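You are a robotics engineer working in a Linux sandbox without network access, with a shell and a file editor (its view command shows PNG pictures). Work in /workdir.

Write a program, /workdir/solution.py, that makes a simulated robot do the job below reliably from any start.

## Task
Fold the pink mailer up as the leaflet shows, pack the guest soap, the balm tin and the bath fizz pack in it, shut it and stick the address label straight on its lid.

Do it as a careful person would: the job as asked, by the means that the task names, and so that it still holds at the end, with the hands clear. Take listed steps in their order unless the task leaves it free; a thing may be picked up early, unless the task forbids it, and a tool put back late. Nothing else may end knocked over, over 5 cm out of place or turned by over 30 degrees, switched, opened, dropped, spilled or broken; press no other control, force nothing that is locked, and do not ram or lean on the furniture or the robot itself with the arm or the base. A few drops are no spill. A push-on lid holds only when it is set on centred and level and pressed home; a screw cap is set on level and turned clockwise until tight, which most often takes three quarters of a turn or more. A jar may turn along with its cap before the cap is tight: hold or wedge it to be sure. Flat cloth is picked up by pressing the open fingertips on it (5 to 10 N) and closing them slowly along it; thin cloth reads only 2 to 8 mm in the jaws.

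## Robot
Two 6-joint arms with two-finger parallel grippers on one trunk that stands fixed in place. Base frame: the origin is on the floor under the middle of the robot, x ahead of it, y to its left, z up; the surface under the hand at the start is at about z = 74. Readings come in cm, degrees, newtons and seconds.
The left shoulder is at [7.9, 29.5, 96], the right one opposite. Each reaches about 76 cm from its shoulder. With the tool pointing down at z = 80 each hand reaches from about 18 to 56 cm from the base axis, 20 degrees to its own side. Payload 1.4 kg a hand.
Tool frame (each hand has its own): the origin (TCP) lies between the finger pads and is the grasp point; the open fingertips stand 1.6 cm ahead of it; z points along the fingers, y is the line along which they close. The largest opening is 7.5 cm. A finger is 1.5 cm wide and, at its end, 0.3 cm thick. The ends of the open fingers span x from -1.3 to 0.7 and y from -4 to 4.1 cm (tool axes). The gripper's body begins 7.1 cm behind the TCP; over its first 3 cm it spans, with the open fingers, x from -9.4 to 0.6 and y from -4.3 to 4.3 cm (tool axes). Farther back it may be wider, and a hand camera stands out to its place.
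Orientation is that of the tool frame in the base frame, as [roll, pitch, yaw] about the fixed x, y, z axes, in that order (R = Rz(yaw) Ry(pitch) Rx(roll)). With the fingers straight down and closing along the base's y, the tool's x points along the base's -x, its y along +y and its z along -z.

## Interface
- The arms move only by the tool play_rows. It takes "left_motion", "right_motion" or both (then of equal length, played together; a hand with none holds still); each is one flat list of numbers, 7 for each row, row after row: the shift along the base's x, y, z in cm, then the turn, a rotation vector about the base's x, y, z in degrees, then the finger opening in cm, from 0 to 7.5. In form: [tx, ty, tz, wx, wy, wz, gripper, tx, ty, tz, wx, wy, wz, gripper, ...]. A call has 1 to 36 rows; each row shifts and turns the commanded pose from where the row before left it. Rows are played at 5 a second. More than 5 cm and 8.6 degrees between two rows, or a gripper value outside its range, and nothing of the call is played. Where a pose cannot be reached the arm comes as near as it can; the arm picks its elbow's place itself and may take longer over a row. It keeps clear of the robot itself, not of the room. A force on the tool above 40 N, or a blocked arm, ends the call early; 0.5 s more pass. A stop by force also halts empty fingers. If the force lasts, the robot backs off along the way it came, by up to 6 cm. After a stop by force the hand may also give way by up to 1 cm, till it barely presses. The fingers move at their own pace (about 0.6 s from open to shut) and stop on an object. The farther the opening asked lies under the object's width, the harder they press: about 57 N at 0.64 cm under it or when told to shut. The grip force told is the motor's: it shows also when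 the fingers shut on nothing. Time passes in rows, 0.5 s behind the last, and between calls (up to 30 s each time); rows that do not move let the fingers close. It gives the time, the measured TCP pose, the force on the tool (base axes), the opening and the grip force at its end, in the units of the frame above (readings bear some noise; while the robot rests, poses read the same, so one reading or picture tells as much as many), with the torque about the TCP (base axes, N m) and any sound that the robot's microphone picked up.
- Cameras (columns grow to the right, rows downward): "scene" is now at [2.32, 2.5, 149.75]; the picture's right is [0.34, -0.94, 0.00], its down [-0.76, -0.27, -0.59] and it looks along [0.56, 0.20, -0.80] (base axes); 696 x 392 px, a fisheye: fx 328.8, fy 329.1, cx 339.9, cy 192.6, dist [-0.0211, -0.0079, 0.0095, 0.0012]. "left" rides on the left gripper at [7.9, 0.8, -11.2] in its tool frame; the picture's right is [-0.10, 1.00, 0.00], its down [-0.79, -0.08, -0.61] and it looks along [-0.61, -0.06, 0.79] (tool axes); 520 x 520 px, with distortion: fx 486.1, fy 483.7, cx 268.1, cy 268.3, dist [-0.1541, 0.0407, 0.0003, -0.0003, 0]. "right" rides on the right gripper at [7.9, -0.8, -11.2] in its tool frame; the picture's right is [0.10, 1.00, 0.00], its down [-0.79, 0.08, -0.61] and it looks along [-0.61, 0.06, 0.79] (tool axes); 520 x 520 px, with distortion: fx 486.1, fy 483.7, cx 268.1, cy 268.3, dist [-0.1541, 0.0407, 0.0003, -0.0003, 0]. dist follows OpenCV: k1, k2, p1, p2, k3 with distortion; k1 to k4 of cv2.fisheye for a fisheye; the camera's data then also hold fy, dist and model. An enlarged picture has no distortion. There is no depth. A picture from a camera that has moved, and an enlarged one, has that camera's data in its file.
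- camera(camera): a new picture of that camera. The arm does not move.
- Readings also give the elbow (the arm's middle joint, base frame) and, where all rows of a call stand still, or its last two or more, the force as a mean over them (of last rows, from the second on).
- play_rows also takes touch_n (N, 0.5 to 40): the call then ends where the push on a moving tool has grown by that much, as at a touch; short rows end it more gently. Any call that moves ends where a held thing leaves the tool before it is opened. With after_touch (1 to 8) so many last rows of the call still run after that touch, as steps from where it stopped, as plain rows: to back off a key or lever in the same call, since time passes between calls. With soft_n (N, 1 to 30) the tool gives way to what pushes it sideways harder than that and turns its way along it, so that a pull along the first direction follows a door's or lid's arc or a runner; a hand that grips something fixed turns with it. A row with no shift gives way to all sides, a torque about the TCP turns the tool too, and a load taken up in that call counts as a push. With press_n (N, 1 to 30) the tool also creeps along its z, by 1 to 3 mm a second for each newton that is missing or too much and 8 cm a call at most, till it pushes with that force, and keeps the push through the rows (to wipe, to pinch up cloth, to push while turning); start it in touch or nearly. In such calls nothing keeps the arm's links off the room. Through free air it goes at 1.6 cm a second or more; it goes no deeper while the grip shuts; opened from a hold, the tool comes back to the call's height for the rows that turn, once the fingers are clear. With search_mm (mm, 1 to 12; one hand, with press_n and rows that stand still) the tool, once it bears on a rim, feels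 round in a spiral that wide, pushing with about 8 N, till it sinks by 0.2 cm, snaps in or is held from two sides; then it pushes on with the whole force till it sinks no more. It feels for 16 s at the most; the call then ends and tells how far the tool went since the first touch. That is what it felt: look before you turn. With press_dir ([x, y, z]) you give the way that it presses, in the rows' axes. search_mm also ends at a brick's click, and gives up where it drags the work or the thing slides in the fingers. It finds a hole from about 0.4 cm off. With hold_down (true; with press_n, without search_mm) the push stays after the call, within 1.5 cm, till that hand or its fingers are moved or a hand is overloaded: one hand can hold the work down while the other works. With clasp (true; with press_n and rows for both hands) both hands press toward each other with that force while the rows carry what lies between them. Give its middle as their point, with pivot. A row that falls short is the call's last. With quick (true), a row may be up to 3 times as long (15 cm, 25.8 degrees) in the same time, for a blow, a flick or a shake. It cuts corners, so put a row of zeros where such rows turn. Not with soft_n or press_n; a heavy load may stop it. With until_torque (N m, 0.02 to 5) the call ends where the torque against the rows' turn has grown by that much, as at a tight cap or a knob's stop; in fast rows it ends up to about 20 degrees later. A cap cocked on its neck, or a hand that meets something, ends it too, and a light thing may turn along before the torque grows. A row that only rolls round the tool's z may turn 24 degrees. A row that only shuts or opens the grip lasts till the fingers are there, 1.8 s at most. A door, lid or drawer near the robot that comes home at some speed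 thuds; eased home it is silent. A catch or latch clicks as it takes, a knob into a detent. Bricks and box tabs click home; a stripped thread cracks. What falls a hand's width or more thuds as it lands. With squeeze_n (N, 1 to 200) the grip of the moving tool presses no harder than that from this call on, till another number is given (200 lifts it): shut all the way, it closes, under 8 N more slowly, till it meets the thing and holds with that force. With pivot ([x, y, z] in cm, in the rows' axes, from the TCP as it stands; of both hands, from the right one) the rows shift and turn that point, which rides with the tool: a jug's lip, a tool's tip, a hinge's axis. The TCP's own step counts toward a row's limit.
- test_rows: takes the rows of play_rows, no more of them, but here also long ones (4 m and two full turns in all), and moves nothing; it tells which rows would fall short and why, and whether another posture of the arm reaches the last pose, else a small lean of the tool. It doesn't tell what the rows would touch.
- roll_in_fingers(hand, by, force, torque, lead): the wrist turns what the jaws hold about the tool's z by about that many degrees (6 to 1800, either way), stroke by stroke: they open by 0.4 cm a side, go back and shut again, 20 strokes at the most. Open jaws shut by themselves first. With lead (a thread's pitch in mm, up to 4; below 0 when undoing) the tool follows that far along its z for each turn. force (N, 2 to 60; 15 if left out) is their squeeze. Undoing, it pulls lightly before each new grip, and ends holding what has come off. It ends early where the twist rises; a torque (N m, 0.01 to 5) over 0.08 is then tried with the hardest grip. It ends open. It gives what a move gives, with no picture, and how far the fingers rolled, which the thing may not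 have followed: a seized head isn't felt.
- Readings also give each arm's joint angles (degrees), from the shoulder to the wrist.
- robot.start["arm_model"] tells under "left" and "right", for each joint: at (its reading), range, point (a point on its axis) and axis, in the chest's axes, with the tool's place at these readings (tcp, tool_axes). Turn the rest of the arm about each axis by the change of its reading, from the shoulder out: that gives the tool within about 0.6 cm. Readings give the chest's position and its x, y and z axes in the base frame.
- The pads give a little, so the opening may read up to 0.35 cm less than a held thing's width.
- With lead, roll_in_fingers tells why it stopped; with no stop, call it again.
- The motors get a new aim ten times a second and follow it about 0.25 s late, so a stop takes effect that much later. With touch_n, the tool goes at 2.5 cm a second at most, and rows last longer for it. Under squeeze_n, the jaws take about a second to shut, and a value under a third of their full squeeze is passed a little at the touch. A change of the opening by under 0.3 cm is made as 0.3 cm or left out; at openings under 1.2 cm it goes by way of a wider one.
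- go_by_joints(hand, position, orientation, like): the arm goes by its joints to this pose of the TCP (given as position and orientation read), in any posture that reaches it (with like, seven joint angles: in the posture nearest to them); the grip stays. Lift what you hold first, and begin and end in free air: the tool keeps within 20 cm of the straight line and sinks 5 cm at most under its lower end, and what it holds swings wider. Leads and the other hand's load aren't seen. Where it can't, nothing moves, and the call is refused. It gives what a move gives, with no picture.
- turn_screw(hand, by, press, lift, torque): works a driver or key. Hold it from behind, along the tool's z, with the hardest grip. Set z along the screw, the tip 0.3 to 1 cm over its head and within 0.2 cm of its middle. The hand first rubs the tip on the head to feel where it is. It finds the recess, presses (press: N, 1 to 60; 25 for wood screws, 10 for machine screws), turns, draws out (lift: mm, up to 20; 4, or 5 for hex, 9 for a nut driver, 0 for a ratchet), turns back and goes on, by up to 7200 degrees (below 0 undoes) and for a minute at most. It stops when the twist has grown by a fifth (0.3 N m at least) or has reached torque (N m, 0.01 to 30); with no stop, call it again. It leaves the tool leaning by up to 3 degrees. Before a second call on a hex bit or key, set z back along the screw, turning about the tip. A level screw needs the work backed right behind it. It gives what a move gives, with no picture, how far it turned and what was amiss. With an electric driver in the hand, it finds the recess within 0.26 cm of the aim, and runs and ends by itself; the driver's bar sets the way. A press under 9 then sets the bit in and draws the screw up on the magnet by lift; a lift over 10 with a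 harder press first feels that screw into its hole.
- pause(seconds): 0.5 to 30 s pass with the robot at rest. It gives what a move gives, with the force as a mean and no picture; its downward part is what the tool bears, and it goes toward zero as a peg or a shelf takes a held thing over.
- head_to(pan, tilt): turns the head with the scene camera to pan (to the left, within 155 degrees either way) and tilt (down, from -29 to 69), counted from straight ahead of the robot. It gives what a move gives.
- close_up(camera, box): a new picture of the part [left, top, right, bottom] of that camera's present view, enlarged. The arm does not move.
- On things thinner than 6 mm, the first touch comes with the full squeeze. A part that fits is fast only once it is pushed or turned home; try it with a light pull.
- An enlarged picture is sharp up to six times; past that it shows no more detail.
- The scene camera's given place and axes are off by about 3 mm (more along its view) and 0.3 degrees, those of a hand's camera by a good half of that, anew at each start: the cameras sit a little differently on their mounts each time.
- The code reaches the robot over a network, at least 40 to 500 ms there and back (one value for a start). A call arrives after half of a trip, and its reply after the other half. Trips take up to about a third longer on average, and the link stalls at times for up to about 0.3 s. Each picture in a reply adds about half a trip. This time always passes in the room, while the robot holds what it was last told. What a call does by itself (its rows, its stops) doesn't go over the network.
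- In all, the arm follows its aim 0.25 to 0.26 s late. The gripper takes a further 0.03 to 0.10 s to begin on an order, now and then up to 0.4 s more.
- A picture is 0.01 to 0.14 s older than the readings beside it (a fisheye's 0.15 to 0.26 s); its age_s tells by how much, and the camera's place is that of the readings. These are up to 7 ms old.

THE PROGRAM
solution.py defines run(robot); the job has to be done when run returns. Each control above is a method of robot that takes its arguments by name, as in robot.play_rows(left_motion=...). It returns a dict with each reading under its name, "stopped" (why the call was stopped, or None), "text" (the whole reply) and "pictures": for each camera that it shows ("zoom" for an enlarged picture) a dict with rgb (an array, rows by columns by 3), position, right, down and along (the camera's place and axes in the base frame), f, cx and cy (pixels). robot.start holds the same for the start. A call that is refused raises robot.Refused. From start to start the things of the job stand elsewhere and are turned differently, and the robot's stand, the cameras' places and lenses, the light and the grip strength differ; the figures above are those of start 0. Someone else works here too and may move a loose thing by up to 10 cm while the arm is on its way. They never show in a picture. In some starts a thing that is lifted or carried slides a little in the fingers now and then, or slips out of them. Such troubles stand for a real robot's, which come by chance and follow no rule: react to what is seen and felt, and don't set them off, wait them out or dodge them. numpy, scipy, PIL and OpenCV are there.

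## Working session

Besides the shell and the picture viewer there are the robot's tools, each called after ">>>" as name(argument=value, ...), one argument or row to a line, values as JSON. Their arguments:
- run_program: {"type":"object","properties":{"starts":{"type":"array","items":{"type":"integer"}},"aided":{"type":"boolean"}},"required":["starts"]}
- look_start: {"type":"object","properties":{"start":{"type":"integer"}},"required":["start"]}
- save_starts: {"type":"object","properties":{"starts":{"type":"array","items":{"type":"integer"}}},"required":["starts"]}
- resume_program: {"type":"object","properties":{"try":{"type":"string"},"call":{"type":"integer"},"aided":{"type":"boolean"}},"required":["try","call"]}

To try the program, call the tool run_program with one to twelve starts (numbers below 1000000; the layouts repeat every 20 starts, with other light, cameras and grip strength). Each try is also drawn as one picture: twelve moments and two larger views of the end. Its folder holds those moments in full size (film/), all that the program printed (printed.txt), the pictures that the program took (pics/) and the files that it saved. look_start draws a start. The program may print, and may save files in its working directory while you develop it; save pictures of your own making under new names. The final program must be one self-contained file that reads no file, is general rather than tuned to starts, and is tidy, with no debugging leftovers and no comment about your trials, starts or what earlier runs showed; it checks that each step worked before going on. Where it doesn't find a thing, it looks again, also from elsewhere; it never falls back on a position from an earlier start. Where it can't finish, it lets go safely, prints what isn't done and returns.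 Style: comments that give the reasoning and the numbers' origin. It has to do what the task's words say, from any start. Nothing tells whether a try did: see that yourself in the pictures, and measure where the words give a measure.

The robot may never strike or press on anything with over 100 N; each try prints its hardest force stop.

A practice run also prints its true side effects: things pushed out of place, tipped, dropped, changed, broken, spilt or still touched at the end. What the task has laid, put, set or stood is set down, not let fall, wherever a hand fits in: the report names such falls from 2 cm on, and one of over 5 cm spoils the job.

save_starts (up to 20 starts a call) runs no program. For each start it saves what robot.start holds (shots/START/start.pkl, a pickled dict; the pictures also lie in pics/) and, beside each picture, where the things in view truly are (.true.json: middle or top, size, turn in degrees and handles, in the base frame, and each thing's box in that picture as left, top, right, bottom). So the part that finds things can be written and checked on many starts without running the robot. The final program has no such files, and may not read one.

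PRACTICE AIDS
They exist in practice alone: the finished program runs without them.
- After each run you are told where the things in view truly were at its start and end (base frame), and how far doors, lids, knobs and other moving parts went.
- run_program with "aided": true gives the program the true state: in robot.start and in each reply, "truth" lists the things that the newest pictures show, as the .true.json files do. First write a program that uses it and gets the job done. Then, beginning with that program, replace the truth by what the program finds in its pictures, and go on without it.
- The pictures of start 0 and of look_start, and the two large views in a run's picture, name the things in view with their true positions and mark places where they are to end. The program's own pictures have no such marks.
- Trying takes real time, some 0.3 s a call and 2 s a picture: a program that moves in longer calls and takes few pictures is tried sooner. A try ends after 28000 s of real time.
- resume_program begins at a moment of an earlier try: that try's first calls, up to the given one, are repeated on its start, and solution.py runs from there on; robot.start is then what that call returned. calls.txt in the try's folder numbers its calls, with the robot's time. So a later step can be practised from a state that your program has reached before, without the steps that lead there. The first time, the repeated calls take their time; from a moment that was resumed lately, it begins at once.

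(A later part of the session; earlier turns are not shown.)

```bash
cd /workdir && sed -n 1081,1400p solution.py
```

```text
# gripped; and the hand's lean, which keeps the fingers off the lid and the front wall.
BERTHS = {"guest soap": (2.6, -2.2, 0.9, 44), "bath fizz pack": (0.5, 3.6, 0.7, 34), TIN: (-1.7, -2.2, 0, 28)}
# As on the leaflet: the long side from front to back, 2 cm right of the lid's middle.
LABEL_SPOT = pose(p=(0, -1.9, 5.4))


def cosd(deg):
    return np.cos(np.radians(deg))


def sind(deg):
    return np.sin(np.radians(deg))


def jaws(camera, lean=0, roll=0):
    """Tool axes: from fingers straight down with the camera toward that heading, the hand leans to the camera's side
    (the pads keep their planes) and rolls to the left of it (one fingertip rises over the other)."""
    return rot(Z, camera) @ rot(X, -roll) @ rot(Y, lean) @ np.diag([1., -1, -1])


def fingertip(R, toward, width):
    """The lowest corner of the fingertip that lies toward a direction, on its pad."""
    return np.array([-np.clip(4 * R[2, 0], -0.6, 0.6), np.sign(R[:, 1] @ toward) * width / 2, 1.6])


def side_panels(hand):
    return hand + " outer", hand + " top", hand + " inner"


def raised(T, by):
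    return pose(p=by * Z) @ T


def label_grip(side, turn):
    """The tool's place on the flat label, turned from its length, with the camera to one side."""
    return tool((-3, 0, 0), rot(Z, turn) @ np.c_[side * Y, side * Z, X])


def pitched(grip, pitch):
    """The same grip with the label's end bent up."""
    return about((-3, 0, 0), Y, pitch) @ grip


class Steps(Watch):
    """The single steps. Their places follow from the panels' outlines, with about 1 cm of clearance for the arms' errors."""

    def expect(self, condition, complaint):
        if not condition:
            raise Failed(complaint)

    def at(self, p, R, point=TIP):
        """The TCP pose for a place and tool axes that are given in the mailer's frame."""
        return self.box @ tool(p, R, point)

    def land(self, hand, T, width, push):
        """Set the fingertips down at T. The last 6 mm are made by the push alone, so that it comes out right wherever they touch."""
        rise = jacobian(hand, ik(hand, T)[0], TIP + push.force[3:])[2]
        hover = Push(0.006 / (rise @ np.radians(rise / STIFFNESS)) * Z, TIP + push.force[3:])
        self.approach(hand, (raised(T, 7), width))
        self.go(hand, BRISK, (raised(T, 0.7), hover), SLOW, T, width, Push(), push)

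    def hold(self, hand, u, v, R, force, against=0):
        """Pin the base to the table with shut fingertips; 20 N keep it there while a crease is bent."""
        point, self.holder = fingertip(R, X, 0), hand
        self.land(hand, self.at((u, v, CARD), R, point), 0, Push(self.box[:3, :3] @ (-against, 0, -force), point))

    def grasp(self, hand, what, thinnest, thickest, rest=3, **how):
        self.go(hand, 0, rest=rest, **how)
        self.expect(thinnest <= self.arm[hand].width <= thickest, f"the {what} is not in the fingers")

    def let_go(self, hand, *path):
        """Take the push off where the hand really is, so that it does not flick the card, and leave."""
        now = self.arm[hand].now
        self.go(hand, (raised(now, 0.3), Push()), BRISK, raised(now, 2), *path)

    def follow(self, hand, path, stride=1.5, limit=5.0):
        """Push along a path of (pose, opening, push). The wrist yields by about 1 cm for each newton, so the hand goes
        by strides from where it has really got to, and adds force while it lags. Gives the index that it has reached."""
        arm = self.arm[hand]
        spots = np.array([apply(T, push.point) for T, _, push in path])
        run = np.r_[0, np.cumsum(np.linalg.norm(np.diff(spots, axis=0), axis=1))]
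        reached, aimed, extra, last = 0, 0, 0.0, len(path) - 1
        for _ in range(5 + int(1.6 * run[-1] / stride)):
            T, width, push = path[aimed]
            along = unit(push.force[:3])
            self.go(hand, (T, width, Push(push.force[:3] + extra * along, push.point)), speed=8, rest=0)
            tip = apply(arm.now, push.point)
            reached = np.linalg.norm(spots - tip, axis=1).argmin()
            lag = (spots[aimed] - tip) @ along
            if aimed == last and (lag < 0.4 or extra > 2):
                return last
            extra = np.clip((extra if lag > 0.2 else min(extra, extra / 2)) + lag, -0.8 * np.linalg.norm(push.force[:3]), limit)
            aimed = max(aimed, min(last, np.searchsorted(run, run[reached] + stride)))
        return reached

    def drag(self, goal, spots, heading):
        """Both hands press on the flat blank and slide it toward goal. It clings to the table as much as to the fingertips,
        so it follows only 60% of their way; after 8 cm they would leave their panels."""
        starts = apply(self.box, [(*spot, CARD) for spot in spots])
        whole = np.linalg.norm(apply(goal @ inv(self.box), starts) - starts, axis=1).max()
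        goal, paths = blend(self.box, goal, 1 / np.ceil(whole / 8)), {}
        for hand, start, end in zip(HANDS, starts, apply(goal @ inv(self.box), starts)):
            R, way = jaws(SIDE[hand] * heading, np.interp(start[0], (25, 55), (15, 40))), (end - start) / 0.6
            point = fingertip(R, X, 0)
            self.land(hand, tool(start - 0.2 * way, R, point), 2, Push(-7 * Z, point))
            start[2] = max(start[2], apply(self.arm[hand].now, point)[2])
            paths[hand] = [Pace(max(2, np.linalg.norm(way) / 2)), (tool(start - 0.2 * way, R, point), Push(3.3 * unit(way) - 7 * Z, point)),
                           tool(start + 0.8 * way, R, point)]
        self.move(paths, rest=2)
        self.box = goal
        self.move({hand: [(raised(arm.now, 0.3), Push()), BRISK, raised(arm.now, 7)] for hand, arm in self.arm.items()}, rest=0)
        self.park(*HANDS)
        self.look()

    def lay_back(self, hand, heading, start, end, v):
        """Pinch a cloth at (start, v), lift it and lay it back at (end, v), while the other hand keeps the blank from going along. So far out, the
        hand has to lean nearly flat."""
        def over(u, z, tilt):
            return self.at((u, v, z), aim(heading, tilt), point)

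        s, other, point = SIDE[hand], OTHER[hand], fingertip(aim(heading, 46), X, 0)
        self.hold(other, 0, -5 * s, jaws(-100 * s, 36), 18)
        self.land(hand, over(start, 0.5, 46), 7, Push(-6 * Z, point))
        self.go(hand, *range(6, -1, -1), 0, STEADY, (over(start + 1, 6, 49), Push()), rest=0)
        self.go(hand, STEADY, (over(end, 7, 62), Push(2 * self.box[:3, 0])), (over(end, 4.8, 62), Push()), OPEN, OPEN, OPEN, over(end, 12, 62), rest=0)
        self.let_go(other, raised(self.arm[other].now, 7))
        self.park(*HANDS)
        self.look()

    def flick(self, hand, spot, out, R, turns):
        """Crease a flat flap: a fingertip on the table is drawn against the cut edge and takes it up by friction.
        turns gives the angles to reach; its last panel bears the spot."""
        point, panel = fingertip(R, out, 4.2), list(turns)[-1]

        def step(share):
            F = panel_poses({name: share * angle for name, angle in turns.items()})[panel]
            return self.at(apply(F, (*spot, -CARD / 2) - 0.2 * out), R, point), Push((self.box @ F)[:3, :3] @ (share * Z - 5 * out), point)

        T, push = step(0)
        wide = fingertip(R, out, 6.6)
        self.land(hand, self.at((*spot, 0) + out, R, wide), 6.6, Push(-4.5 * Z, wide))
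        self.go(hand, (T, 4.2, Push(push.force[:3] - 4.5 * Z, point)), 4.2, rest=0)
        self.go(hand, Pace(4), push, *map(step, np.linspace(0.12, 1, 8)), rest=2)
        self.go(hand, STEADY, (raised(step(0.85)[0], 1.5), Push()), rest=0)

    def sweep(self, hand, hinge, out, span, attitude, start, end):
        """Fold a raised flap right over: the outer finger's pad raises it by its edge, then the fingertip presses it down.
        For each angle of the flap, attitude gives the tool's axes, the opening and how far the fingertip reaches past the edge."""
        def spoke(angle):
            return out * cosd(angle) + Z * sind(angle)

        def step(angle):
            R, width, overlap = attitude(angle)
            point, length, slope = fingertip(R, out, width), 5.35, 90 - np.degrees(np.arcsin(abs(R[2, 1])))
            square = max(angle, min(80, slope + 10))
            tip = length * spoke(angle) - overlap * spoke(max(angle, slope)) + CARD * angle / 180 * Z
            lever = np.interp(angle, (slope - 10, slope + 10), (length, 3.75)) * cosd(square - angle)
            return self.at(hinge + tip, R, point), width, Push(self.box[:3, :3] @ spoke(square + 90) * CREASE * span / lever, point)

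        self.follow(hand, [step(angle) for angle in np.arange(start, end + 1, 2.0)])

    def fold_back_ear(self, hand):
        """Bend a back ear over to 170 degrees, from where it springs back to upright. It then serves as the mailer's handle."""
        s, other, ear = SIDE[hand], OTHER[hand], hand + " back ear"
        R = jaws(180, 4, -8 * s)
        point = fingertip(R, s * Y, 2.6)
        self.hold(other, 2.8, -7 * s, jaws(-90 * s, 36), 20)
        if self.angles[ear] < 20:
            self.flick(hand, (8, s * 13.8), s * Y, R, {ear: 70})
        self.go(hand, TRAVEL, (self.at((8, s * 14.7, 7.3), R, point), 2.6), STEADY, self.at((8, s * 14.7, 0.8), R, point), rest=0)
        self.sweep(hand, (8.0, s * 8.48, 0), s * Y, 4.85, lambda angle: (R, 2.6, np.interp(angle, (20, 45, 90), (1.3, 2.2, 1.6))), 22, 170)
        self.let_go(hand, raised(self.arm[hand].goal, 8))
        self.angles[ear] = 92
        self.let_go(other, self.at((1.5, -9 * s, 9), jaws(-100 * s, 25)))
        self.park(*HANDS)
        self.look(ear)

    def stroke(self, hand, place, stay=False):
        """The hand takes its upright back ear, turns the back wall up with it as far as the hand can lean, and sets the mailer down at place. With
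        stay it keeps holding the wall upright; else it eases the wall back to where the crease rests."""
        start, wall, ear, arm = self.box, self.angles["back"], hand + " back ear", self.arm[hand]

        def ear_pose(box, angle):
            return box @ panel_poses({"back": angle, ear: 90})[ear]

        def grasp(lean):
            return self.at(apply(ear_pose(np.eye(4), wall), (min(8.7, 7.4 + wall / 25), 12.4 * SIDE[hand], 0)), jaws(180, lean), PAD)

        def carried(angle, height, share=1):
            # While the wall is low, it reaches far back with lid and tuck (21 cm), so the mailer keeps short of its place.
            short = pose(p=21 * min(0, cosd(36) - cosd(angle)) * X) @ place
            return raised(ear_pose(blend(start, short, min(1, share)), angle) @ grip, height)

        def upright(angle, swing, beyond=0):
            return ear_pose(place @ pose(p=beyond * X) @ about((5.65, 8.48 * SIDE[hand], 0), Z, swing * SIDE[hand]), angle) @ grip

        lean = max(-12, wall - 48) if stay else -12
        while ik(hand, grasp(lean))[1] < 5 and lean < 15:
            lean += 2
        self.approach(hand, (raised(grasp(lean + 12), 4.5), 3.5))
        self.go(hand, STEADY, raised(grasp(lean + 8), 2), grasp(lean), rest=2)
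        self.grasp(hand, ear, 0.1, 0.6)
        grip = inv(ear_pose(start, wall)) @ arm.now
        top = min(wall + 50 - lean, 86)
        self.go(hand, STEADY, *(carried(angle, 1.0, (angle - wall) / 40) for angle in np.linspace(wall + 5, top, 6)))
        if stay:
            self.box, self.angles["back"], self.holder = place, 87, hand
            # The ear is a hinge, so a mailer that is carried forward trails askew: going beyond the place and back squares it again.
            # The swing takes up the ear's play and leaves the hand turned outward, clear of the other wrist.
            beyond = np.clip(0.4 * (inv(start) @ place)[0, 3], 0, 3)
            self.go(hand, STEADY, raised(upright(88, 7, beyond), 0.5), raised(upright(90, -5), 0.5),
                    (upright(93, -5), Push(-12 * Z, PAD)), (upright(87, -5), Push(-8 * Z, PAD)))
        else:
            self.angles["back"] = rest = 0.54 * top - 9
            self.go(hand, STEADY, *(carried(angle, 0.5) for angle in np.linspace(top, rest, 4)))
            self.box = arm.goal @ inv(ear_pose(pose(p=0.5 * Z), rest) @ grip)
            self.go(hand, 3.5, raised(arm.goal, 3))
        self.look("back")
        self.expect(not stay or self.angles["back"] > 76, "the ear has turned in the fingers")

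    def lower_back(self, hand):
        """Ease the back wall to its rest before its ear is let go: if it springs back, the lid's swing tips the mailer over."""
        held = inv(self.box) @ self.arm[hand].now
        way = (self.box @ pose(p=-turn / 15 * X) @ about((5.65, 0, 0), Y, turn) @ held for turn in range(9, 46, 9))
        self.go(hand, (self.box @ held, Push()), STEADY, *(T for T in way if ik(hand, T)[1] > 2))
        self.box = self.box @ pose(p=-3 * X)
        self.angles["back"] = 42

    def fold_front(self, hand):
        """A press on the half-raised lid rocks the mailer, so that a finger gets under the front wall. The wall is bent till its ears meet the table,
        and is kept there for some seconds, as a crease sets with time."""
        s, other = SIDE[hand], OTHER[hand]
        leaning, hinge = jaws(-120 * s, 40, 15 * s), np.array([-5.65, 3.7 * s, 0])

        def attitude(angle):
            lean, roll, width, overlap = (np.interp(angle, (20, 50, 95, 135), marks) for marks in
                                          ((14, 14, 24, 34), (29, 29, 22, 22), (5, 5, 3.5, 2), (1.3, 2.2, 2.2, 1.6)))
            return jaws(87 * s, lean, roll * s), width, overlap

        def on_lid(change):
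            lid = panel_poses({"back": self.angles["back"] + change})["lid"]
            return self.at(apply(lid, (14.5, -2 * s, CARD / 2)), leaning, fingertip(leaning, X, 0))

        def under(u, z):
            R, width, _ = attitude(0)
            return self.at((u, hinge[1], z), R, fingertip(R, -X, width)), width

        way = self.at((-11, 15 * s, 9), jaws(90 * s, 25, 8 * s)), under(-11.5, 6), STEADY, under(-11.5, 3)
        if self.angles["front"] < 18:
            self.approach(other, (raised(on_lid(20), 5), 0))
            self.go(other, BRISK, on_lid(10), SLOW, on_lid(-13))
            self.go(hand, TRAVEL, *way, under(-9.4, 0.8))
            self.go(other, SLOW, on_lid(5), rest=0)
            self.hold(other, 2.2, -0.3 * s, leaning, 24, 2.5)
        else:
            self.hold(other, 2.2, -0.3 * s, leaning, 24, 2.5)
            self.go(hand, TRAVEL, *way, under(-11.5, 1.2))
        self.sweep(hand, hinge, -X, 17.2, attitude, max(22, self.angles["front"] - 15), 140)
        arm = self.arm[hand]
        for rest in (2, 2, 4, 18):
            self.go(hand, (arm.now, Push(self.box[:3, :3] @ (9, 0, -17), TIP + arm.push[3:])), rest=rest)
        self.let_go(hand, raised(self.arm[hand].goal, 7))
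        self.angles.update({"front": 85, "left front ear": -14, "right front ear": -14})
        self.park(hand)
        self.let_go(other, raised(self.arm[other].now, 9))
        self.park(other)
        self.look("front", "left front ear", "right front ear", "back")

    def fold_front_ear(self, hand):
        """Shut fingertips sweep the ear round its upright crease, almost flat against the wall. The push leaves the wall leaning out a little."""
        s, other = SIDE[hand], OTHER[hand]
        hinge, first, last = np.array([-5.65, s * 8.48, 1.8]), pose(jaws(110 * s, 32, -8 * s)), pose(jaws(100 * s, 45, -6 * s))

        def step(angle):
            spoke, across = np.array([sind(angle), s * cosd(angle), 0]), np.array([cosd(angle), -s * sind(angle), 0])
            R, radius = blend(first, last, np.clip(angle / 160, 0, 1))[:3, :3], np.interp(angle, (40, 110), (4.1, 3.4))
            force = np.interp(angle, (-25, 10), (0.1, 1)) * CREASE * 4.85 / radius
            return self.at(hinge + radius * spoke - 0.7 * across, R), 0, Push(self.box[:3, :3] @ across * force)

        self.hold(other, -3.6, -4.3 * s, jaws(-100 * s, 30, -2 * s), 22)
        ahead = self.at((-11.3, 12.4 * s, 1.8), first[:3, :3])
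        self.go(hand, TRAVEL, (raised(ahead, 6), 0), STEADY, ahead, rest=0)
        self.follow(hand, [step(angle) for angle in np.arange(-25, 177, 3.0)], stride=2.5, limit=2)
        self.angles.update({hand + " front ear": 92, "front": 76})
        self.go(hand, (step(165)[0], Push()), *(step(angle)[0] for angle in (140, 110, 70)), BRISK, raised(step(70)[0], 7))
        self.let_go(other, raised(self.arm[other].now, 9))
        self.park(*HANDS)
        self.look("front", hand + " front ear")

    def stand_front(self, hand):
        """Push the front wall upright: its ears have to stand inside the side walls' creases."""
        s, other = SIDE[hand], OTHER[hand]
        R = jaws(100 * s, 38)
        self.hold(other, -1, -3.5 * s, jaws(-100 * s, 32), 20)
        self.go(hand, TRAVEL, (self.at((-9.5, 6 * s, 9), R), 0), BRISK, self.at((-9.5, 4 * s, 4), R), STEADY,
                (self.at((-6, 4 * s, 4), R), Push(5 * self.box[:3, 0])), rest=4)
        self.go(hand, (self.at((-8.5, 4 * s, 4.3), R), Push()), BRISK, self.at((-8.5, 8 * s, 10), R), rest=0)
        self.angles["front"] = 87
        self.let_go(other, raised(self.arm[other].now, 9))
        self.park(*HANDS)
        self.look("front")

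    def hold_wall(self, hand, u=-0.5, z=2.8, lean=39):
        """Hold the box by a rolled side wall (three layers of card) and press it on the table."""
        T = self.at((u, SIDE[hand] * 8.48, z), jaws(180, lean), PAD)
        self.approach(hand, (raised(T, 6), 3.4))
        self.go(hand, BRISK, T)
        self.grasp(hand, "side wall", 0.5, 1.3)
        self.holder = hand
        self.go(hand, Push(-12 * Z, PAD))
        self.look()

    def leave(self, hand, width=4):
        """Take the push off, open the fingers and rise."""
        arm = self.arm[hand]
        self.go(hand, (arm.now, Push()), width, width, BRISK, reachable(hand, raised(arm.now, 6)), squeeze_n=200)

    def astride(self, hand, out, z, roll, width, inward=0, up=0):
        """The hand astride its side wall: the inner fingertip's place, the outward roll, the opening and the push."""
        s = SIDE[hand]
```

```bash
cd /workdir && sed -n 1401,1720p solution.py
```

```text
        R = jaws(180, 38, -s * roll)
        point = fingertip(R, -s * Y, width)
        return self.at((-0.1, s * out, z), R, point), width, Push(self.box[:3, :3] @ (0, -s * inward, up), point)

    def roll_over(self, hand):
        """The holder tilts the mailer so that a finger gets under the side's end. One sweep, up, inward over the ears and down, then bends its three
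        creases. The marks are arguments of astride; the second set takes up a side that has sprung half open."""
        s, other, step = SIDE[hand], OTHER[hand], partial(self.astride, hand)
        holder = self.arm[other]
        held, before, flat = holder.goal, holder.now, self.angles[hand + " outer"] < 25
        self.angles.update(zip(side_panels(hand), (49, 51, 61)))
        if flat:
            self.go(hand, TRAVEL, step(21.5, 8, 15, 0), BRISK, step(22, 2.5, 25, 0))
            self.go(other, self.box @ about((0, -9 * s, 0), X, 8 * s) @ inv(self.box) @ held)
            self.go(hand, step(20.5, 1.7, 28, 0), step(18.3, 1.7, 28, 0))
            self.move({other: [held], hand: [step(18, 1.7, 28, 0, 1.5, 0.5)]})
            self.box = pose(p=(holder.now - before)[:3, 3] * (1, 1, 0)) @ self.box
            marks = [(17.6, 1.9, 28, 0, 1, 1.2), (15.5, 4.2, 28, 0, 1.3, 1.1), (12.5, 6.8, 25, 2, 1.4, 0.4), (9.6, 7.8, 22, 4, 2.5, -0.3), (7.2, 8, 20, 5, 3, -1.5),
                     (5.4, 7.2, 18, 5.2, 2.2, -2.6), (4.7, 5.7, 15, 5, 1.2, -3.2)]
        else:
            self.go(hand, TRAVEL, step(13, 12, 25, 5), BRISK, step(12, 5.8, 35, 5))
            marks = [(11, 5.8, 35, 5, 1, 0), (7.3, 6.4, 35, 5.2, 2, -0.3), (5, 6.1, 29, 5.2, 2.3, -1.3), (4.7, 5.4, 20, 5, 1.2, -3.2)]
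        marks = np.array(marks + [(4.7, 4, 12, 4.5, 0.3, -3.5), (5.4, 2.6, 7, 3.7, -0.3, -3.5), (6.2, 1.8, 1, 2.9, -0.8, -3.3)])
        self.follow(hand, [step(*(a + t * (b - a))) for a, b in zip(marks, marks[1:]) for t in np.linspace(0.125, 1, 8)], stride=2.5, limit=2)
        self.expect(apply(self.arm[hand].now, TIP)[2] < self.table + 3.5, "the inner wall has not gone down")

    def seat_tabs(self, hand):
        """The slots have only 1 mm of play. A light squeeze brings the tabs over them, and the pads, sliding down the wall, drag them in.
        Where they jam on the base before that, a hard squeeze forces them on, and the next round finds the crease easier."""
        arm, step, clicks = self.arm[hand], partial(self.astride, hand), self.clicks
        for _ in range(4):
            self.go(hand, step(7, 1.8, 0, 2), SLOW, step(8.5, 1.9, 0, 0), rest=6, squeeze_n=12)
            self.expect(arm.width > 0.5, "the side wall is not in the fingers")
            self.go(hand, SLOW, step(8.5, 1.6, 0, 0, 0, -9), step(8.5, 1, 0, 0, 0, -18), rest=2)
            if self.clicks == clicks:
                self.go(hand, 0, rest=6, squeeze_n=200)
            self.go(hand, (arm.now, Push()), 2.6, 2.6, squeeze_n=200, rest=0)
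            if self.clicks > clicks:
                break
            self.go(hand, step(6.2, 1.8, 0, 2.9), rest=3)
        self.leave(hand, 2.6)
        self.park(hand)
        self.expect(self.clicks > clicks, "the tabs did not click")
        self.angles.update(zip(side_panels(hand), (90, 80, 100)))

    def nudge_ear(self, hand, u):
        """Push an ear that has strayed outward back past its place; it springs back to about square."""
        R = jaws(100 * SIDE[hand], 38)
        first, *way = (self.at((u, v * SIDE[hand], z), R) for v, z in ((14.5, 8), (14.5, 1.8), (7.8, 1.8), (12, 1.8), (12, 8)))
        self.go(hand, TRAVEL, (first, 0), BRISK, *way, rest=0)

    def roll_side(self, hand):
        """Roll a side wall, from whatever state it is in, over two ears that stand square."""
        self.expect(self.rolled or self.angles["front"] > 79, "the front wall leans out")
        if self.angles[hand + " outer"] < 25:
            ears = {hand + " front ear": -2.5, hand + " back ear": 2.5}
            self.park(hand)
            self.look(*ears)
            for ear, u in ears.items():
                if self.angles[ear] < 77:
                    self.nudge_ear(hand, u)
                self.angles[ear] = 88
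        if self.angles[hand + " outer"] < 72:
            self.roll_over(hand)
        else:
            self.go(hand, TRAVEL, self.astride(hand, 6.5, 8, 0, 4), STEADY, self.astride(hand, 6.5, 1.8, 0, 4), rest=0)
        self.seat_tabs(hand)
        self.rolled += (hand,)
        self.angles.update(front=88.5, back=88.5)
        self.look()

    def shift(self, hand, place, play=1.5):
        """The hand that holds a wall sets the box elsewhere."""
        arm = self.arm[hand]
        if apart(self.box, place) > play:
            T = place @ inv(self.box) @ arm.goal
            self.go(hand, (raised(arm.goal, 0.5), Push()), BRISK, raised(T, 0.5), STEADY, T, Push(-12 * Z, PAD))
            self.box = place
            self.look()

    def gift_grip(self, name, place, turn=0, roll=0, lean=0):
        """The TCP pose on a gift, with the lower fingertip about 5 mm over what the gift lies on."""
        _, _, ahead, usual = BERTHS[name]
        R = jaws(180, usual + lean, roll)
        return place @ pose(rot(Z, turn)) @ tool((-ahead, 0, 0.55 + 3 * sind(abs(roll))), R, fingertip(R, X, 0))

    def take_gift(self, name, attitude):
        """The hand's own camera corrects the aim just before the grip. The squeeze is light, as the wrappers are."""
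        arm, width = self.arm["left"], GIFTS[name][1]
        T = self.gift_grip(name, self.places[name], *attitude)
        self.go("left", TRAVEL, (raised(T, 7), OPEN), BRISK, raised(T, 3.5), rest=2)
        gift = self.confirm("left", name, self.places[name])
        T = self.gift_grip(name, gift, *attitude)
        self.things.pop(name)
        self.go("left", STEADY, raised(T, 2.7), rest=2)
        drift = T[:3, 1] * ((arm.now - arm.goal)[:3, 3] @ T[:3, 1])
        self.go("left", SLOW, pose(p=-0.7 * drift) @ T, rest=2)
        self.expect(arm.now[2, 3] < T[2, 3] + 1.1, f"a finger came down on the {name}")
        self.grasp("left", name, width - 0.6, width + 0.4, squeeze_n=12)
        self.taken, self.in_hand = T, inv(arm.now) @ gift
        self.in_hand[1, 3] = (inv(T) @ gift)[1, 3]
        arm.carried = [apply(self.in_hand, BODIES[name])]
        self.go("left", STEADY, raised(T, 2), BRISK, raised(T, 4), rest=0)

    def lay_gift(self, name):
        """The gift may have slid in the fingers, so it is measured there. It is lowered, eased toward the back wall and set down."""
        arm, width = self.arm["left"], GIFTS[name][1] + 0.5

        def berth():
            return self.box @ pose(p=(*BERTHS[name][:2], CARD))

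        for _ in range(3):
            self.go("left", CARRY, raised(self.gift_grip(name, berth()), 7))
            if self.look() < 1:
                break
        self.expect(arm.width > 1, f"the {name} has slipped out of the fingers")
        foot = apply(inv(arm.now), self.confirm("left", name, arm.now @ self.in_hand)[:3, 3])
        T = tool(berth()[:3, 3], self.gift_grip(name, berth())[:3, :3], foot)
        snug = pose(p=1.5 * self.box[:3, 0]) @ T
        self.go("left", STEADY, raised(T, 6), raised(T, 0.8), SLOW, raised(snug, 0.6), (snug, Push(-Z)), rest=2)
        self.expect(arm.now[2, 3] < T[2, 3] + 1, f"the {name} has landed on something")
        arm.carried, self.places[name] = (), berth()
        self.go("left", (arm.now, Push()), width, width, STEADY, raised(arm.now, 3), BRISK, raised(arm.now, 8), squeeze_n=200)

    def on_flap(self, spot, out, upright, force):
        """Gives the function that sets a finger on a flap of the upright lid, whose hinge is at spot. Its arguments: the finger's side, the
        fingertip's angle round the hinge, the hand's turn, the opening, the share of the force, the fingertip's distance from the hinge, how far the
        lid gives way and how far the force is turned."""
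        axis = np.cross(out, -X)

        def step(finger, angle, turn, width, share, radius, bend=0, veer=0):
            point = fingertip(upright, finger, width)
            tip = apply(panel_poses(self.angles)["lid"], spot) - bend * X + radius * rot(axis, angle) @ out
            return self.at(tip, rot(axis, turn) @ upright, point), width, Push(share * self.box[:3, :3] @ rot(axis, veer) @ force, point)

        return step

    def twist(self, hand, step, start, share, limit):
        """A push on a flap would bend the lid instead, so its crease is begun by a twist; then the outer finger pushes it past square."""
        turn = min(78, start + 10)
        self.approach(hand, step(X, start - 12, min(78, start + 24), 4, 0, 7.5))
        self.go(hand, STEADY, step(X, start - 35, turn, 4, 0, 3.4), step(X, start, turn, 0, 0, 2.8), 0, 0,
                *(step(X, angle, angle, 0, share, 2.8) for angle in np.linspace(min(78, start + 15), 78, 4)), step(X, 80, 78, 3, 0.8, 3), 3, rest=0)
        self.follow(hand, [step(X, angle, 78, 3, 1, 3) for angle in range(90, 123, 4)], limit=limit)

    def fold_wing(self, hand):
        """After the twist the wing rests at about 60 degrees. One finger then bends it on to 145 while the other backs the lid, which leaves it at
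        85: between 83 and 101 it passes inside the side wall."""
        s, wing = SIDE[hand], hand + " wing"
        step = self.on_flap((17.2, s * 7.7, 0), s * Y, jaws(s * 90, 58), (0.5, -3.1 * s, 0))

        def poke(angle):
            turn, width, share, radius, bend = (np.interp(angle, (60, 80, 100, 120, 160), marks) for marks in (
                (6, 0, 0, 0, 0), (5.5, 5.4, 4.8, 3.6, 2), (0.35, 0.75, 0.8, 1, 1), (3.4, 3.4, 3.1, 2.9, 2.9), (0, 0.4, 0.4, -0.2, 0)))
            return step(-X, angle, turn, width, share, radius, bend, min(0, angle - 99))

        if self.angles[wing] < 45:
            self.twist(hand, step, self.angles[wing], 0, 2.5)
            self.go(hand, 3, rest=10)
            self.go(hand, step(X, 70, 70, 3, 0, 3), step(X, 50, 60, 3, 0, 7), BRISK, step(-X, 40, 20, 6, 0, 7))
            self.angles[wing] = 60
            self.look(wing)
        else:
            self.go(hand, TRAVEL, step(-X, 40, 20, 6, 0, 7), rest=0)
        self.go(hand, step(-X, 48, 12, 6, 0, 3.4))
        self.follow(hand, [poke(angle) for angle in range(65, 143, 3)], stride=1.5, limit=2)
        self.angles[wing] = 143
        self.go(hand, SLOW, step(-X, 147, 0, 2.83, 0, 4.9), rest=20)
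        self.go(hand, step(-X, 125, 0, OPEN, 0, 7.3), OPEN, BRISK, step(-X, 55, 0, OPEN, 0, 7.3))
        self.angles[wing] = 86
        self.look(wing)

    def on_ridge(self, lid, lean, width, force=0, depth=2, behind=0):
        """The left hand astride the lid's end, its far finger on the lid and its near one on the tuck."""
        upright = jaws(90, 48)
        point = fingertip(upright, X, width)
        spot = apply(panel_poses({"back": 90, "lid": lid})["lid"], (21.96 - depth, 1.5, -CARD / 2 - behind))
        return self.at(spot, rot(-Y, lean) @ upright, point), width, Push(-force * Z, point)

    def fold_tuck(self):
        """The tuck would spring back too far to pass the front wall. So the right hand bends it, and the left takes it over while it is bent."""
        step, (left, right) = self.on_flap((21.96, -3.8, 0), Z, jaws(-90, 48), (1.3, 0, -4)), self.arm.values()

        def draw_back():
            back = pose(p=self.box[:3, :3] @ (-4, -2, 0.8)) @ right.now
            self.go("right", (right.now, Push()), STEADY, reachable("right", back), BRISK, reachable("right", pose(p=-6 * self.box[:3, 1]) @ raised(back, 3)), rest=0)
            self.park("right")

        self.twist("right", step, self.angles["tuck"], 1.2, 2)
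        # The crease goes on yielding, and past 125 degrees the finger would slide off the tuck: ease the push.
        self.go("right", step(X, 122, 78, 3, 1.12, 3))
        self.angles["tuck"] = 107
        self.look("lid")
        if self.angles["lid"] > 25 or not 13 < apply(right.now, TIP + right.push[3:])[2] - self.table < 16.2:
            draw_back()
            raise Failed("the tuck is not held bent")
        astride = partial(self.on_ridge, self.angles["lid"], 0)
        self.go("left", TRAVEL, astride(4.9, 0, -4, 2), STEADY, astride(4.9, 0, 0.9, 2),
                SLOW, astride(4.4, 0, 1.2, 1), astride(3.8, 1, 2, 0.4), self.on_ridge(2, 0, 2.9, 1.5))
        self.expect((left.now - left.goal)[2, 3] < 1.2 and left.width < 3.4, "the fingers are not astride the lid's end")
        draw_back()
        self.angles["tuck"] = 127
        self.look("lid")

    def close(self):
        """Swing the lid down with the tuck held in. Once the tuck's end is behind the front wall, the near finger draws out."""
        step = self.on_ridge
        self.go("left", SLOW, step(2, 0, 2.9, 1.5), STEADY, *(step(lid, lid, 2.9, 1.8 + lid / 70) for lid in range(10, 61, 10)),
                SLOW, step(66, 61, 3.1, 2.6), step(71, 58, 3.4, 2.6))
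        self.angles.update(back=90, lid=90, tuck=89)
        self.go("left", SLOW, step(73, 42, 4.2, 2.6), step(75, 22, 4.6, 3), rest=0)
        self.press_home()

    def press_lid(self):
        """Press down a lid whose tuck is already behind the front wall."""
        self.approach("left", self.on_ridge(45, 22, 4.6))
        self.go("left", STEADY, self.on_ridge(70, 22, 4.6), rest=0)
        self.press_home()

    def press_home(self):
        self.go("left", SLOW, self.on_ridge(90, 15, 4.6, 4), self.on_ridge(90, 15, 4.6, 12), rest=5)
        self.let_go("left", raised(self.arm["left"].now, 12))
        self.park("left")

    def is_shut(self):
        """From above, a lid that is ajar looks much like a shut one, so the left camera looks from the side. A loose tuck creeps out within 3 s."""
        if self.angles["lid"] > 45:
            self.look("lid", "tuck")
        if self.angles["lid"] > 45:
            self.angles.update(lid=90, tuck=89)
            self.go("left", TRAVEL, (self.at((0, 14, 9), jaws(90, 42)), OPEN), rest=3)
            likeness = Likeness(self.hand_view("left"), self.wood["left"], self.arm["left"].parts[:4])
            self.angles["lid"] = max(range(90, 0, -3), key=lambda lid: likeness.score(self.box, self.angles | {"lid": lid}))
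            self.park("left")
        return self.angles["lid"] > 83

    def swivel(self, turn):
        """Turn the shut box to the left. Pushed at the left end of its back wall, it turns about a point 4 cm right of its middle."""
        R, pivot = jaws(95, 30), (0, -4.3, 0)
        behind = self.at((7.5, 7, 3), R)
        self.approach("left", (raised(behind, 6), 0))
        self.go("left", STEADY, behind, *(self.box @ about(pivot, Z, angle) @ tool((5.7, 7, 3), R) for angle in np.linspace(0, turn, 4)))
        self.box = self.box @ about(pivot, Z, turn)
        self.go("left", self.at((7.5, 7, 3), R), BRISK, self.at((7.5, 7, 9), R), rest=0)
        self.park("left")
        self.look()

    def take_label(self, grip, pitch):
        """Pinch the label's free end by its faces and peel it upward. A steep hand first scoops the end up with one finger."""
        def held(u, z):
            return label @ pose(p=(u, 0, z)) @ pitched(grip, pitch)

        def under(u, z, width):
            return label @ tool((u, 1, z), R, fingertip(R, -X, width)), width

        label, R = self.places[LABEL], pitched(grip, pitch)[:3, :3]
        if pitch < 60:
            self.go("right", TRAVEL, (held(-1 - 4.5 * cosd(pitch), 4.5 * sind(pitch)), 3.4), rest=2)
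            self.go("right", STEADY, held(-2, 0.2), SLOW, held(0, 0.2), rest=2)
            self.go("right", (held(0, 0.3), 1.2), 0, 0, 0, SLOW, held(0, 2), rest=0)
        else:
            self.go("right", TRAVEL, under(-5, 6, 7.4), STEADY, under(-5.3, 0, 7.4), SLOW, under(-4.7, -1.8, 7.4), rest=2)
            self.go("right", SLOW, under(-3.9, -1.1, 7.4), under(-3.3, 0.5, 6), under(-2.5, 0.6, 2), under(-2.3, 0.4, 1.2), 0, 0, 0, rest=0)
        self.go("right", SLOW, held(0.7, 4), held(0.7, 7), BRISK, held(0.7, 10))

    def press_label(self, u, camera=80):
        """The left fingertips press on the label, so far behind its middle."""
        R = jaws(camera, 45)
        point = fingertip(R, X, 0)
        self.land("left", self.box @ LABEL_SPOT @ tool((u, 0, 0), R, point), 2, Push(-7 * Z, point))

    def smooth_label(self):
        self.press_label(-2.2)
        self.let_go("left", raised(self.arm["left"].now, 8))
        self.park("left")

    def stick_label(self, grip, pitch):
        """The head checks how the label sits in the fingers. Its far end is laid down first, and the left hand presses on it while the right lets go
        and draws out."""
        arm, skew, low = self.arm["right"], np.eye(4), np.interp(-grip[0, 0], (0.35, 0.7), (5, 17))

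        def held(rise, z=0):
            return spot @ pose(p=(7.5 - 7.5 * cosd(rise), 0, 7.5 * sind(rise) + z)) @ pitched(inv(skew) @ grip, pitch)

        def hover():
            self.go("right", CARRY, raised(self.box @ LABEL_SPOT, 12) @ pitched(grip, 14), rest=3)

        self.look()
        unhidden, aside = self.box, arm.goal
        hover()
        # The arm now hides much of the box. If that seems to have moved, the arm goes aside for a clear look.
        if self.look(behind=[apply(arm.now @ inv(grip), BODIES[LABEL] * 1.3)]) < 0.7:
            self.box = unhidden
        else:
            self.go("right", CARRY, aside)
            self.look()
            hover()
        spot = self.box @ LABEL_SPOT
        # The label droops by about 7 degrees.
        expected = arm.now @ inv(grip) @ about((-1.5, 0, 0), Y, 7)
        if (seen := self.seen_at("scene", LABEL, expected)) is not None:
            skew = inv(expected) @ seen
        elif self.seen_at("scene", LABEL, self.places[LABEL]) is not None:
            self.label_held = None
            raise Failed("the label has stayed on its feeder")
        self.go("right", STEADY, held(pitch, 3), SLOW, held(pitch, 1.5), *map(held, np.linspace(pitch, low, 4)))
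        self.label_held = None
        self.press_label(2.5, np.interp(grip[1, 2], (-0.7, 0.1), (50, 100)))
        self.go("right", SLOW, (held(low, 0.3), 1.4), 1.4, pose(p=-4.2 * spot[:3, 0]) @ held(low, 0.3), rest=0)
        self.let_go("left", raised(self.arm["left"].now, 7))
        self.park("left")
        self.go("right", BRISK, raised(arm.goal, 3), rest=0)
        self.park("right")


# ---- The plan --------------------------------------------------------------------------------------------------------------------------------------


def near_hand(place):
    return "left" if place[1, 3] > -1 else "right"
```

```bash
cd /workdir && sed -n 1721,2117p solution.py
```

```text
class Job(Steps):
    """Chooses where and with which hand each step is done, and checks it. The sites asked for are where the steps have the most reach; the angles
    asked for lie some degrees under those at which well-bent creases rest."""

    def best(self, options, trial):
        """The option, of (cost, option) pairs, with which a trial has reach and room at the least cost."""
        least, chosen = np.inf, None
        for cost, option in sorted(options, key=lambda pair: pair[0]):
            if cost >= least:
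                break
            rehearsal = Rehearsal(self, least - cost)
            try:
                trial(rehearsal, option)
                least, chosen = cost + rehearsal.trouble, option
            except NoRoom:
                pass
        if chosen is None:
            raise Failed("there is no way to reach it")
        return chosen

    def site(self, x, y, work, hands=(None,)):
        """The place nearest to (x, y), and the hand, that suit work(job, place, hand). The present place is preferred."""
        def trial(job, option):
            job.park(*HANDS)
            work(job, *option)

        def cost(place):
            far = np.linalg.norm((place[0, 3] - x, (place[1, 3] - y) / 1.5, yaw_of(place) / 2)) / 4
            return far * far / 2 if place is self.box else far + 0.5

        places = [level(x + dx, y + dy, self.table, turn) for dx in range(-8, 7, 2) for dy in range(-12, 13, 2) for turn in (0, -10, 10)]
        return self.best([(cost(place), (place, hand)) for place in places + [self.box] for hand in hands], trial)

    def attempt(self, what, step, *arguments, loose=(), hands=HANDS):
        """Try a step, and tell whether it went through. After a mishap the hands go away and the loose panels are measured anew."""
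        try:
            step(*arguments)
            return True
        except Failed as why:
            print(f"Mishap while trying to {what}: {why}.")
            self.back_off(hands)
            self.look(*loose)
            return False

    def until(self, done, what, *step, tries=4, **how):
        """Repeat a step till it is seen to be done."""
        for _ in range(tries):
            if done():
                return
            self.attempt(what, *step, **how)
        if not done():
            raise Failed("could not " + what)

    def back_off(self, hands):
        """Put back what is carried and take both hands away, the one that holds the mailer down last."""
        left = self.arm["left"]
        if len(left.carried) and left.width > 1:
            self.go("left", STEADY, raised(left.now, max(0, self.table + 9 - left.now[2, 3])), CARRY, raised(self.taken, 5), SLOW, self.taken)
        left.carried = ()
        for hand in 2 * sorted(hands, key=lambda hand: hand == self.holder):
            try:
                self.withdraw(hand)
            except Failed as why:
                print(f"The {hand} hand was held up on its way back: {why}.")

    def give_up(self):
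        """Lay a label that is still held back on its feeder, and take the hands away."""
        if self.label_held:
            T = self.places[LABEL] @ pitched(*self.label_held[:2])
            self.go("right", CARRY, raised(T, 8), SLOW, raised(T, 0.3), 3, 3, pose(p=-4 * self.places[LABEL][:3, 0]) @ raised(T, 1))
        self.back_off(HANDS)

    def withdraw(self, hand):
        """Inside the mailer the fingers open only a little, so as not to spread its walls."""
        arm = self.arm[hand]
        height = apply(arm.now, TIP)[2] - self.table
        if height < 20:
            if hand == self.holder and height < 6 and self.angles["back"] > 70 > max(self.angles["left outer"], self.angles["right outer"]):
                self.lower_back(hand)
            self.leave(hand, 0 if arm.width < 0.1 else OPEN if height > 8 else min(OPEN, arm.width + 2))
        self.park(hand)

    def folded(self, panel, least):
        return lambda: self.angles[panel] > least

    def prepare(self):
        for _ in range(3):
            try:
                if self.calibrate():
                    return self.survey()
            except Failed as why:
                print(f"Mishap while looking around: {why}.")
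        raise Failed("could not make out the things on the table")

    def clutter_within(self, length, width):
        """The strips of clutter whose near edges lie so near the mailer's middle, as {name: (u, v)}."""
        edges = {name: apply(inv(self.box), body[:2].mean(0))[:2] for name, body in self.things.items() if name.startswith("clutter")}
        return {name: (u, v) for name, (u, v) in edges.items() if abs(u) < length and abs(v) < width}

    def uncover(self):
        """A cloth that lies on the tuck rides along with the blank. So the blank is drawn up by only 4.5 cm at a time, and the cloth is laid back
        by its nearest fold, till it is clear of the tuck's end (27 cm)."""
        def clear():
            self.find_clutter()
            return not self.clutter_within(27.8, 9)

        def work_free():
            self.slide(self.box @ pose(p=-4.5 * X))
            if clear():
                return
            u, v = min(self.clutter_within(27.8, 9).values())
            for name in self.clutter_within(50, 16):
                del self.things[name]
            options = [((9 - far) / 2 + abs(heading) / 40, (hand, heading, u + 2.5, u + far, v))
                       for hand in HANDS for heading in (-20, -10, 10, 20) for far in range(6, 10)]
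            self.lay_back(*self.best(options, lambda job, option: job.lay_back(*option)))

        if self.clutter_within(25.5, 7):
            self.until(clear, "free the tuck", work_free)

    def slide(self, place):
        """Drag the flat blank to a place, by whichever spots on it the hands reach best."""
        def stride():
            spots = {(0, 14.5): 0, (3, 9): 0.5, (-3, 9): 0.5, (15, 6): 1}
            options = [(spots[a] + spots[b] + abs(heading - 115) / 60, ((a, (b[0], -b[1])), heading))
                       for a in spots for b in spots for heading in (70, 95, 115, 140)]
            self.drag(place, *self.best(options, lambda job, option: job.drag(place, *option)))

        self.until(lambda: apart(self.box, place) < 1.8, "lay the mailer out", stride, tries=7)

    def lay_out(self):
        def work(job, place, hand):
            job.box = place
            for hand in HANDS:
                job.fold_back_ear(hand)
            job.stroke(near_hand(place), level(36, place[1, 3], job.table, 0))

        self.slide(self.site(32, 0, work)[0])

    def back_ear(self, hand):
        self.lay_out()
        self.fold_back_ear(hand)

    def back_ears(self):
        self.uncover()
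        for hand in HANDS:
            self.until(self.folded(hand + " back ear", 78), f"fold the {hand} back ear", self.back_ear, hand, loose=[hand + " back ear"])

    def carry_for(self, work, hands):
        """Carry the mailer by a back ear to where work(job, hand) has room, which also raises the back wall. Gives that hand."""
        def there(job, place, hand):
            job.box, job.angles["back"] = place, 36
            work(job, hand)
            job.stroke(near_hand(place), pose(p=4 * X) @ place, stay=True)

        for play in (1.5, 1.5, 2, 3, 4):
            place, hand = self.site(38, 0, there, hands)
            if apart(self.box, place) < play and self.angles["back"] > 29:
                self.park(hand)
                return hand
            self.stroke(near_hand(place), place)
        raise Failed("the back wall does not rise")

    def front_wall(self):
        def work(job, hand):
            job.fold_front(hand)
            for hand in HANDS:
                job.fold_front_ear(hand)
            job.stand_front("left")

        self.fold_front(self.carry_for(work, ("right", "left")))

    def front_ear(self, hand):
        self.fold_front_ear(self.carry_for(Job.fold_front_ear, (hand,)))

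    def upright_front(self):
        def nudge():
            self.stand_front(*self.best([(0, [hand]) for hand in HANDS], lambda job, option: job.stand_front(*option)))

        self.until(self.folded("front", 82), "stand the front wall up", nudge, loose=["front"])

    def front(self):
        self.until(self.folded("front", 81), "raise the front wall", self.front_wall, loose=["back", "front"])
        for hand in ("right", "left"):
            self.until(self.folded(hand + " front ear", 75), f"fold the {hand} front ear", self.front_ear, hand, loose=["front", hand + " front ear"])
        # Folding the ears strains the front wall outward, so it is to be stood up in any case.
        self.angles["front"] = min(self.angles["front"], 80)

    def walls(self):
        for count in (1, 2):
            loose = ["back", "front"] * (count == 1) + [panel for hand in HANDS if hand not in self.rolled for panel in side_panels(hand)]
            self.until(lambda: len(self.rolled) >= count, "roll the side walls", self.side, loose=loose, tries=3)

    def side(self):
        """For the first side the other hand holds the back wall upright by its ear; for the second the first side is the handle."""
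        def roll(job, hand):
            job.until(lambda: hand in job.rolled, f"roll the {hand} wall", job.roll_side, hand, loose=side_panels(hand) + ("front",), hands=[hand], tries=3)

        def work(job, place, holder):
            hand = OTHER[holder]
            if job.rolled:
                job.hold_wall(holder)
                job.shift(holder, place, 2.5)
            else:
                job.stroke(holder, place, stay=True)
            roll(job, hand)
            if holder not in job.rolled:
                job.hold_wall(hand)
                job.leave(holder, 2)
                roll(job, holder)

        if not self.rolled:
            self.upright_front()
        work(self, *self.site(41, 0, work, self.rolled or [hand for hand in HANDS if self.angles[hand + " outer"] < 25]))

    def set_for_packing(self):
        def work(job, place, hand):
            job.box = place
            for name, size in GIFTS.items():
                job.go("left", size[1], job.gift_grip(name, place @ pose(p=(*BERTHS[name][:2], CARD))))

        self.park(OTHER[self.holder])
        self.shift(self.holder, self.site(42, -4, work)[0])
        self.leave(self.holder)
        self.park(*HANDS)
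        self.look()

    def pack(self, name):
        self.find(name)
        if self.packed(name):
            return
        turns = range(0, 360, 30 if name == TIN else 180)
        gift = self.places[name]
        options = [(abs(roll) / 8 + abs(lean) / 8 + abs(ik("left", self.gift_grip(name, gift, turn))[0][5]) / 200, (turn, roll, lean))
                   for turn in turns for roll in range(-18, 19, 3) for lean in (0, -8, 8, -16)]
        self.take_gift(name, self.best(options, lambda job, attitude: job.take_gift(name, attitude)))
        self.lay_gift(name)
        self.park("left")
        self.look()
        self.find(name)

    def packed(self, name):
        """Whether a gift's middle is inside the walls."""
        return within(self.box, self.places[name], 4.5, 6)

    def pack_all(self):
        self.attempt("set the box out for packing", self.set_for_packing)
        for name in GIFTS:
            self.until(lambda: self.packed(name), f"pack the {name}", self.pack, name, tries=5)
            self.things.pop(name, None)

    def wing(self, hand):
        """The site for the second wing also has to suit the lid, as the box can no longer be carried then."""
        holder, grip = OTHER[hand], (-1.5, 4.4, 44)

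        def work(job, place, _):
            job.box = place
            job.hold_wall(holder, *grip)
            job.fold_wing(hand)
            if hand == "right":
                job.park(*HANDS)
                job.shut()
            else:
                job.park("right")
                job.hold_wall("left", *grip)

        self.hold_wall(holder, *grip)
        self.shift(holder, self.site(44, -3, work)[0])
        self.until(self.folded(hand + " wing", 79), f"fold the {hand} wing", self.fold_wing, hand, loose=[hand + " wing"], hands=[hand])
        self.leave(holder)
        self.park(*HANDS)
        self.look()

    def wings(self):
        for hand in HANDS:
            self.until(self.folded(hand + " wing", 79), f"fold the {hand} wing", self.wing, hand, loose=[hand + " wing"], tries=3)

    def shut(self):
        if self.angles["lid"] > 62:
            self.press_lid()
        else:
            self.fold_tuck()
            self.close()

    def lid(self):
        self.until(self.is_shut, "shut the lid", self.shut, loose=["lid", "tuck"], tries=6)

    def move_label(self):
        def work(job, option):
            grip, first, second, yaw = option
            job.until(lambda: yaw_of(job.box) > yaw - 6, "turn the box", lambda: job.swivel(yaw - yaw_of(job.box)))
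            job.take_label(grip, first)
            job.label_held = grip, first, second
            job.stick_label(grip, second)

        if self.label_held:
            return self.stick_label(*self.label_held[::2])
        self.expect(not within(self.box, self.find(LABEL), 9, 12), "the label has come down askew")
        options = [(abs(turn - 20) / 60 + abs(first - 33) / 12 + abs(second - 33) / 12, (label_grip(side, side * turn), first, second, -90))
                   for side in (1, -1) for turn in range(-90, 31, 10) for first in (25, 33, 41, 47) for second in (33, 41, 49)]
        # A feeder close to the trunk leaves room only for a steep hand, for which the box has to be turned.
        options += [(3, (label_grip(-1, -45), 72, 33, yaw)) for yaw in (30, 20)]
        work(self, self.best(options, work))

    def labelled(self):
        self.look()
        return self.seen_at("scene", LABEL, self.box @ LABEL_SPOT) is not None

    def label(self):
        self.until(self.labelled, "stick the label on", self.move_label, tries=3)
        self.expect(any(self.attempt("press the label on", self.smooth_label) for _ in range(3)), "could not press the label on")
        off = inv(self.box @ LABEL_SPOT) @ self.confirm("scene", LABEL, self.box @ LABEL_SPOT)
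        self.expect(abs(yaw_of(off)) < 8 and abs(off[0, 3]) < 1.5, "the label does not sit straight on the lid")


class NoRoom(Exception):
    pass


class Rehearsal(Job):
    """Goes through steps in thought, and sums how many cm of room they lack. It gives up beyond a bound."""

    def __init__(self, job, bound):
        self.__dict__.update(job.__dict__, arm={hand: copy.copy(arm) for hand, arm in job.arm.items()}, angles=dict(job.angles), things=dict(job.things), places=dict(job.places))
        self.bound, self.lacks, self.trouble = bound, {}, 0

    def lack(self, what, amount):
        self.lacks[what] = max(self.lacks.get(what, 0), amount)
        self.trouble = sum(self.lacks.values())
        if self.trouble >= self.bound:
            raise NoRoom

    def rooted(self, body):
        """What rests on the table is continued far down, so that an overlap of flat things is measured sideways."""
        return np.r_[body, body[body[:, 2] < self.table + 1] - 30 * Z]

    def move(self, paths, **options):
        """Wanted are 5 degrees to the joints' stops, 1.8 cm to the trunk, 1.5 cm between the hands and 1 cm to other things."""
        card = list(panel_bodies(self.box, self.angles).values())
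        things, mailer, trunk = Fences(map(self.rooted, self.things.values())), Fences(card), Fences(TRUNK)
        for name, gap in zip(self.things, things.gaps(map(self.rooted, card)).min(0)):
            self.lack(name.split()[0], max(1 - gap, 1 - 3 * gap))
        for hand, path in paths.items():
            arm, other = self.arm[hand], Fences(self.arm[OTHER[hand]].aimed_parts[4:])
            for item in path:
                for goal in item if isinstance(item, tuple) else [item]:
                    if isinstance(goal, Push):
                        arm.push = goal.force
                    elif np.isscalar(goal):
                        arm.grip = arm.width = goal
                    elif not isinstance(goal, Pace):
                        arm.q, margin = ik(hand, goal)
                        self.lack("reach", np.inf if margin < 1 else (5 - margin) / 2)
                parts, aimed = arm_parts(hand, arm.q, arm.grip), arm.aimed_parts
                for name, gap in zip(("trunk", "shoulder", "shoulder"), trunk.gaps(aimed).min(0)):
                    self.lack(name, 2 * (1.8 - gap))
                self.lack("hands", 1.5 - other.gaps(aimed[4:]).min())
                self.lack("mailer", -mailer.gaps(parts[7:]).min())
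                self.lack("table", self.table + 0.7 - min(part[:, 2].min() for part in parts[6:]))
                for name, gap in zip(self.things, things.gaps(parts[2:]).min(0)):
                    self.lack(name.split()[0], 1 - gap)
            arm.q_read = arm.motors(arm.q)

    def expect(self, condition, complaint):
        pass

    def look(self, *loose, behind=()):
        return 0

    def find(self, name):
        return self.places[name]

    def seen_at(self, camera, name, expected):
        return expected

    def grasp(self, hand, what, thinnest, thickest, **how):
        self.arm[hand].grip = self.arm[hand].width = thinnest


def run(robot):
    job = Job(robot)
    stages = [("folding the mailer up", [job.prepare, job.back_ears, job.front, job.walls]), ("packing the gifts", [job.pack_all]),
              ("shutting the mailer", [job.wings, job.lid]), ("sticking the label on straight", [job.label])]
    try:
        while stages:
            for step in stages[0][1]:
                step()
            del stages[0]
        print("The mailer is folded, packed, shut and labelled.")
    except Failed as why:
        print(f"Stopped: {why}. Not done: {', '.join(what for what, _ in stages)}.")
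        try:
            job.give_up()
        except Failed as trouble:
            print(f"The hands could not be cleared: {trouble}.")
```

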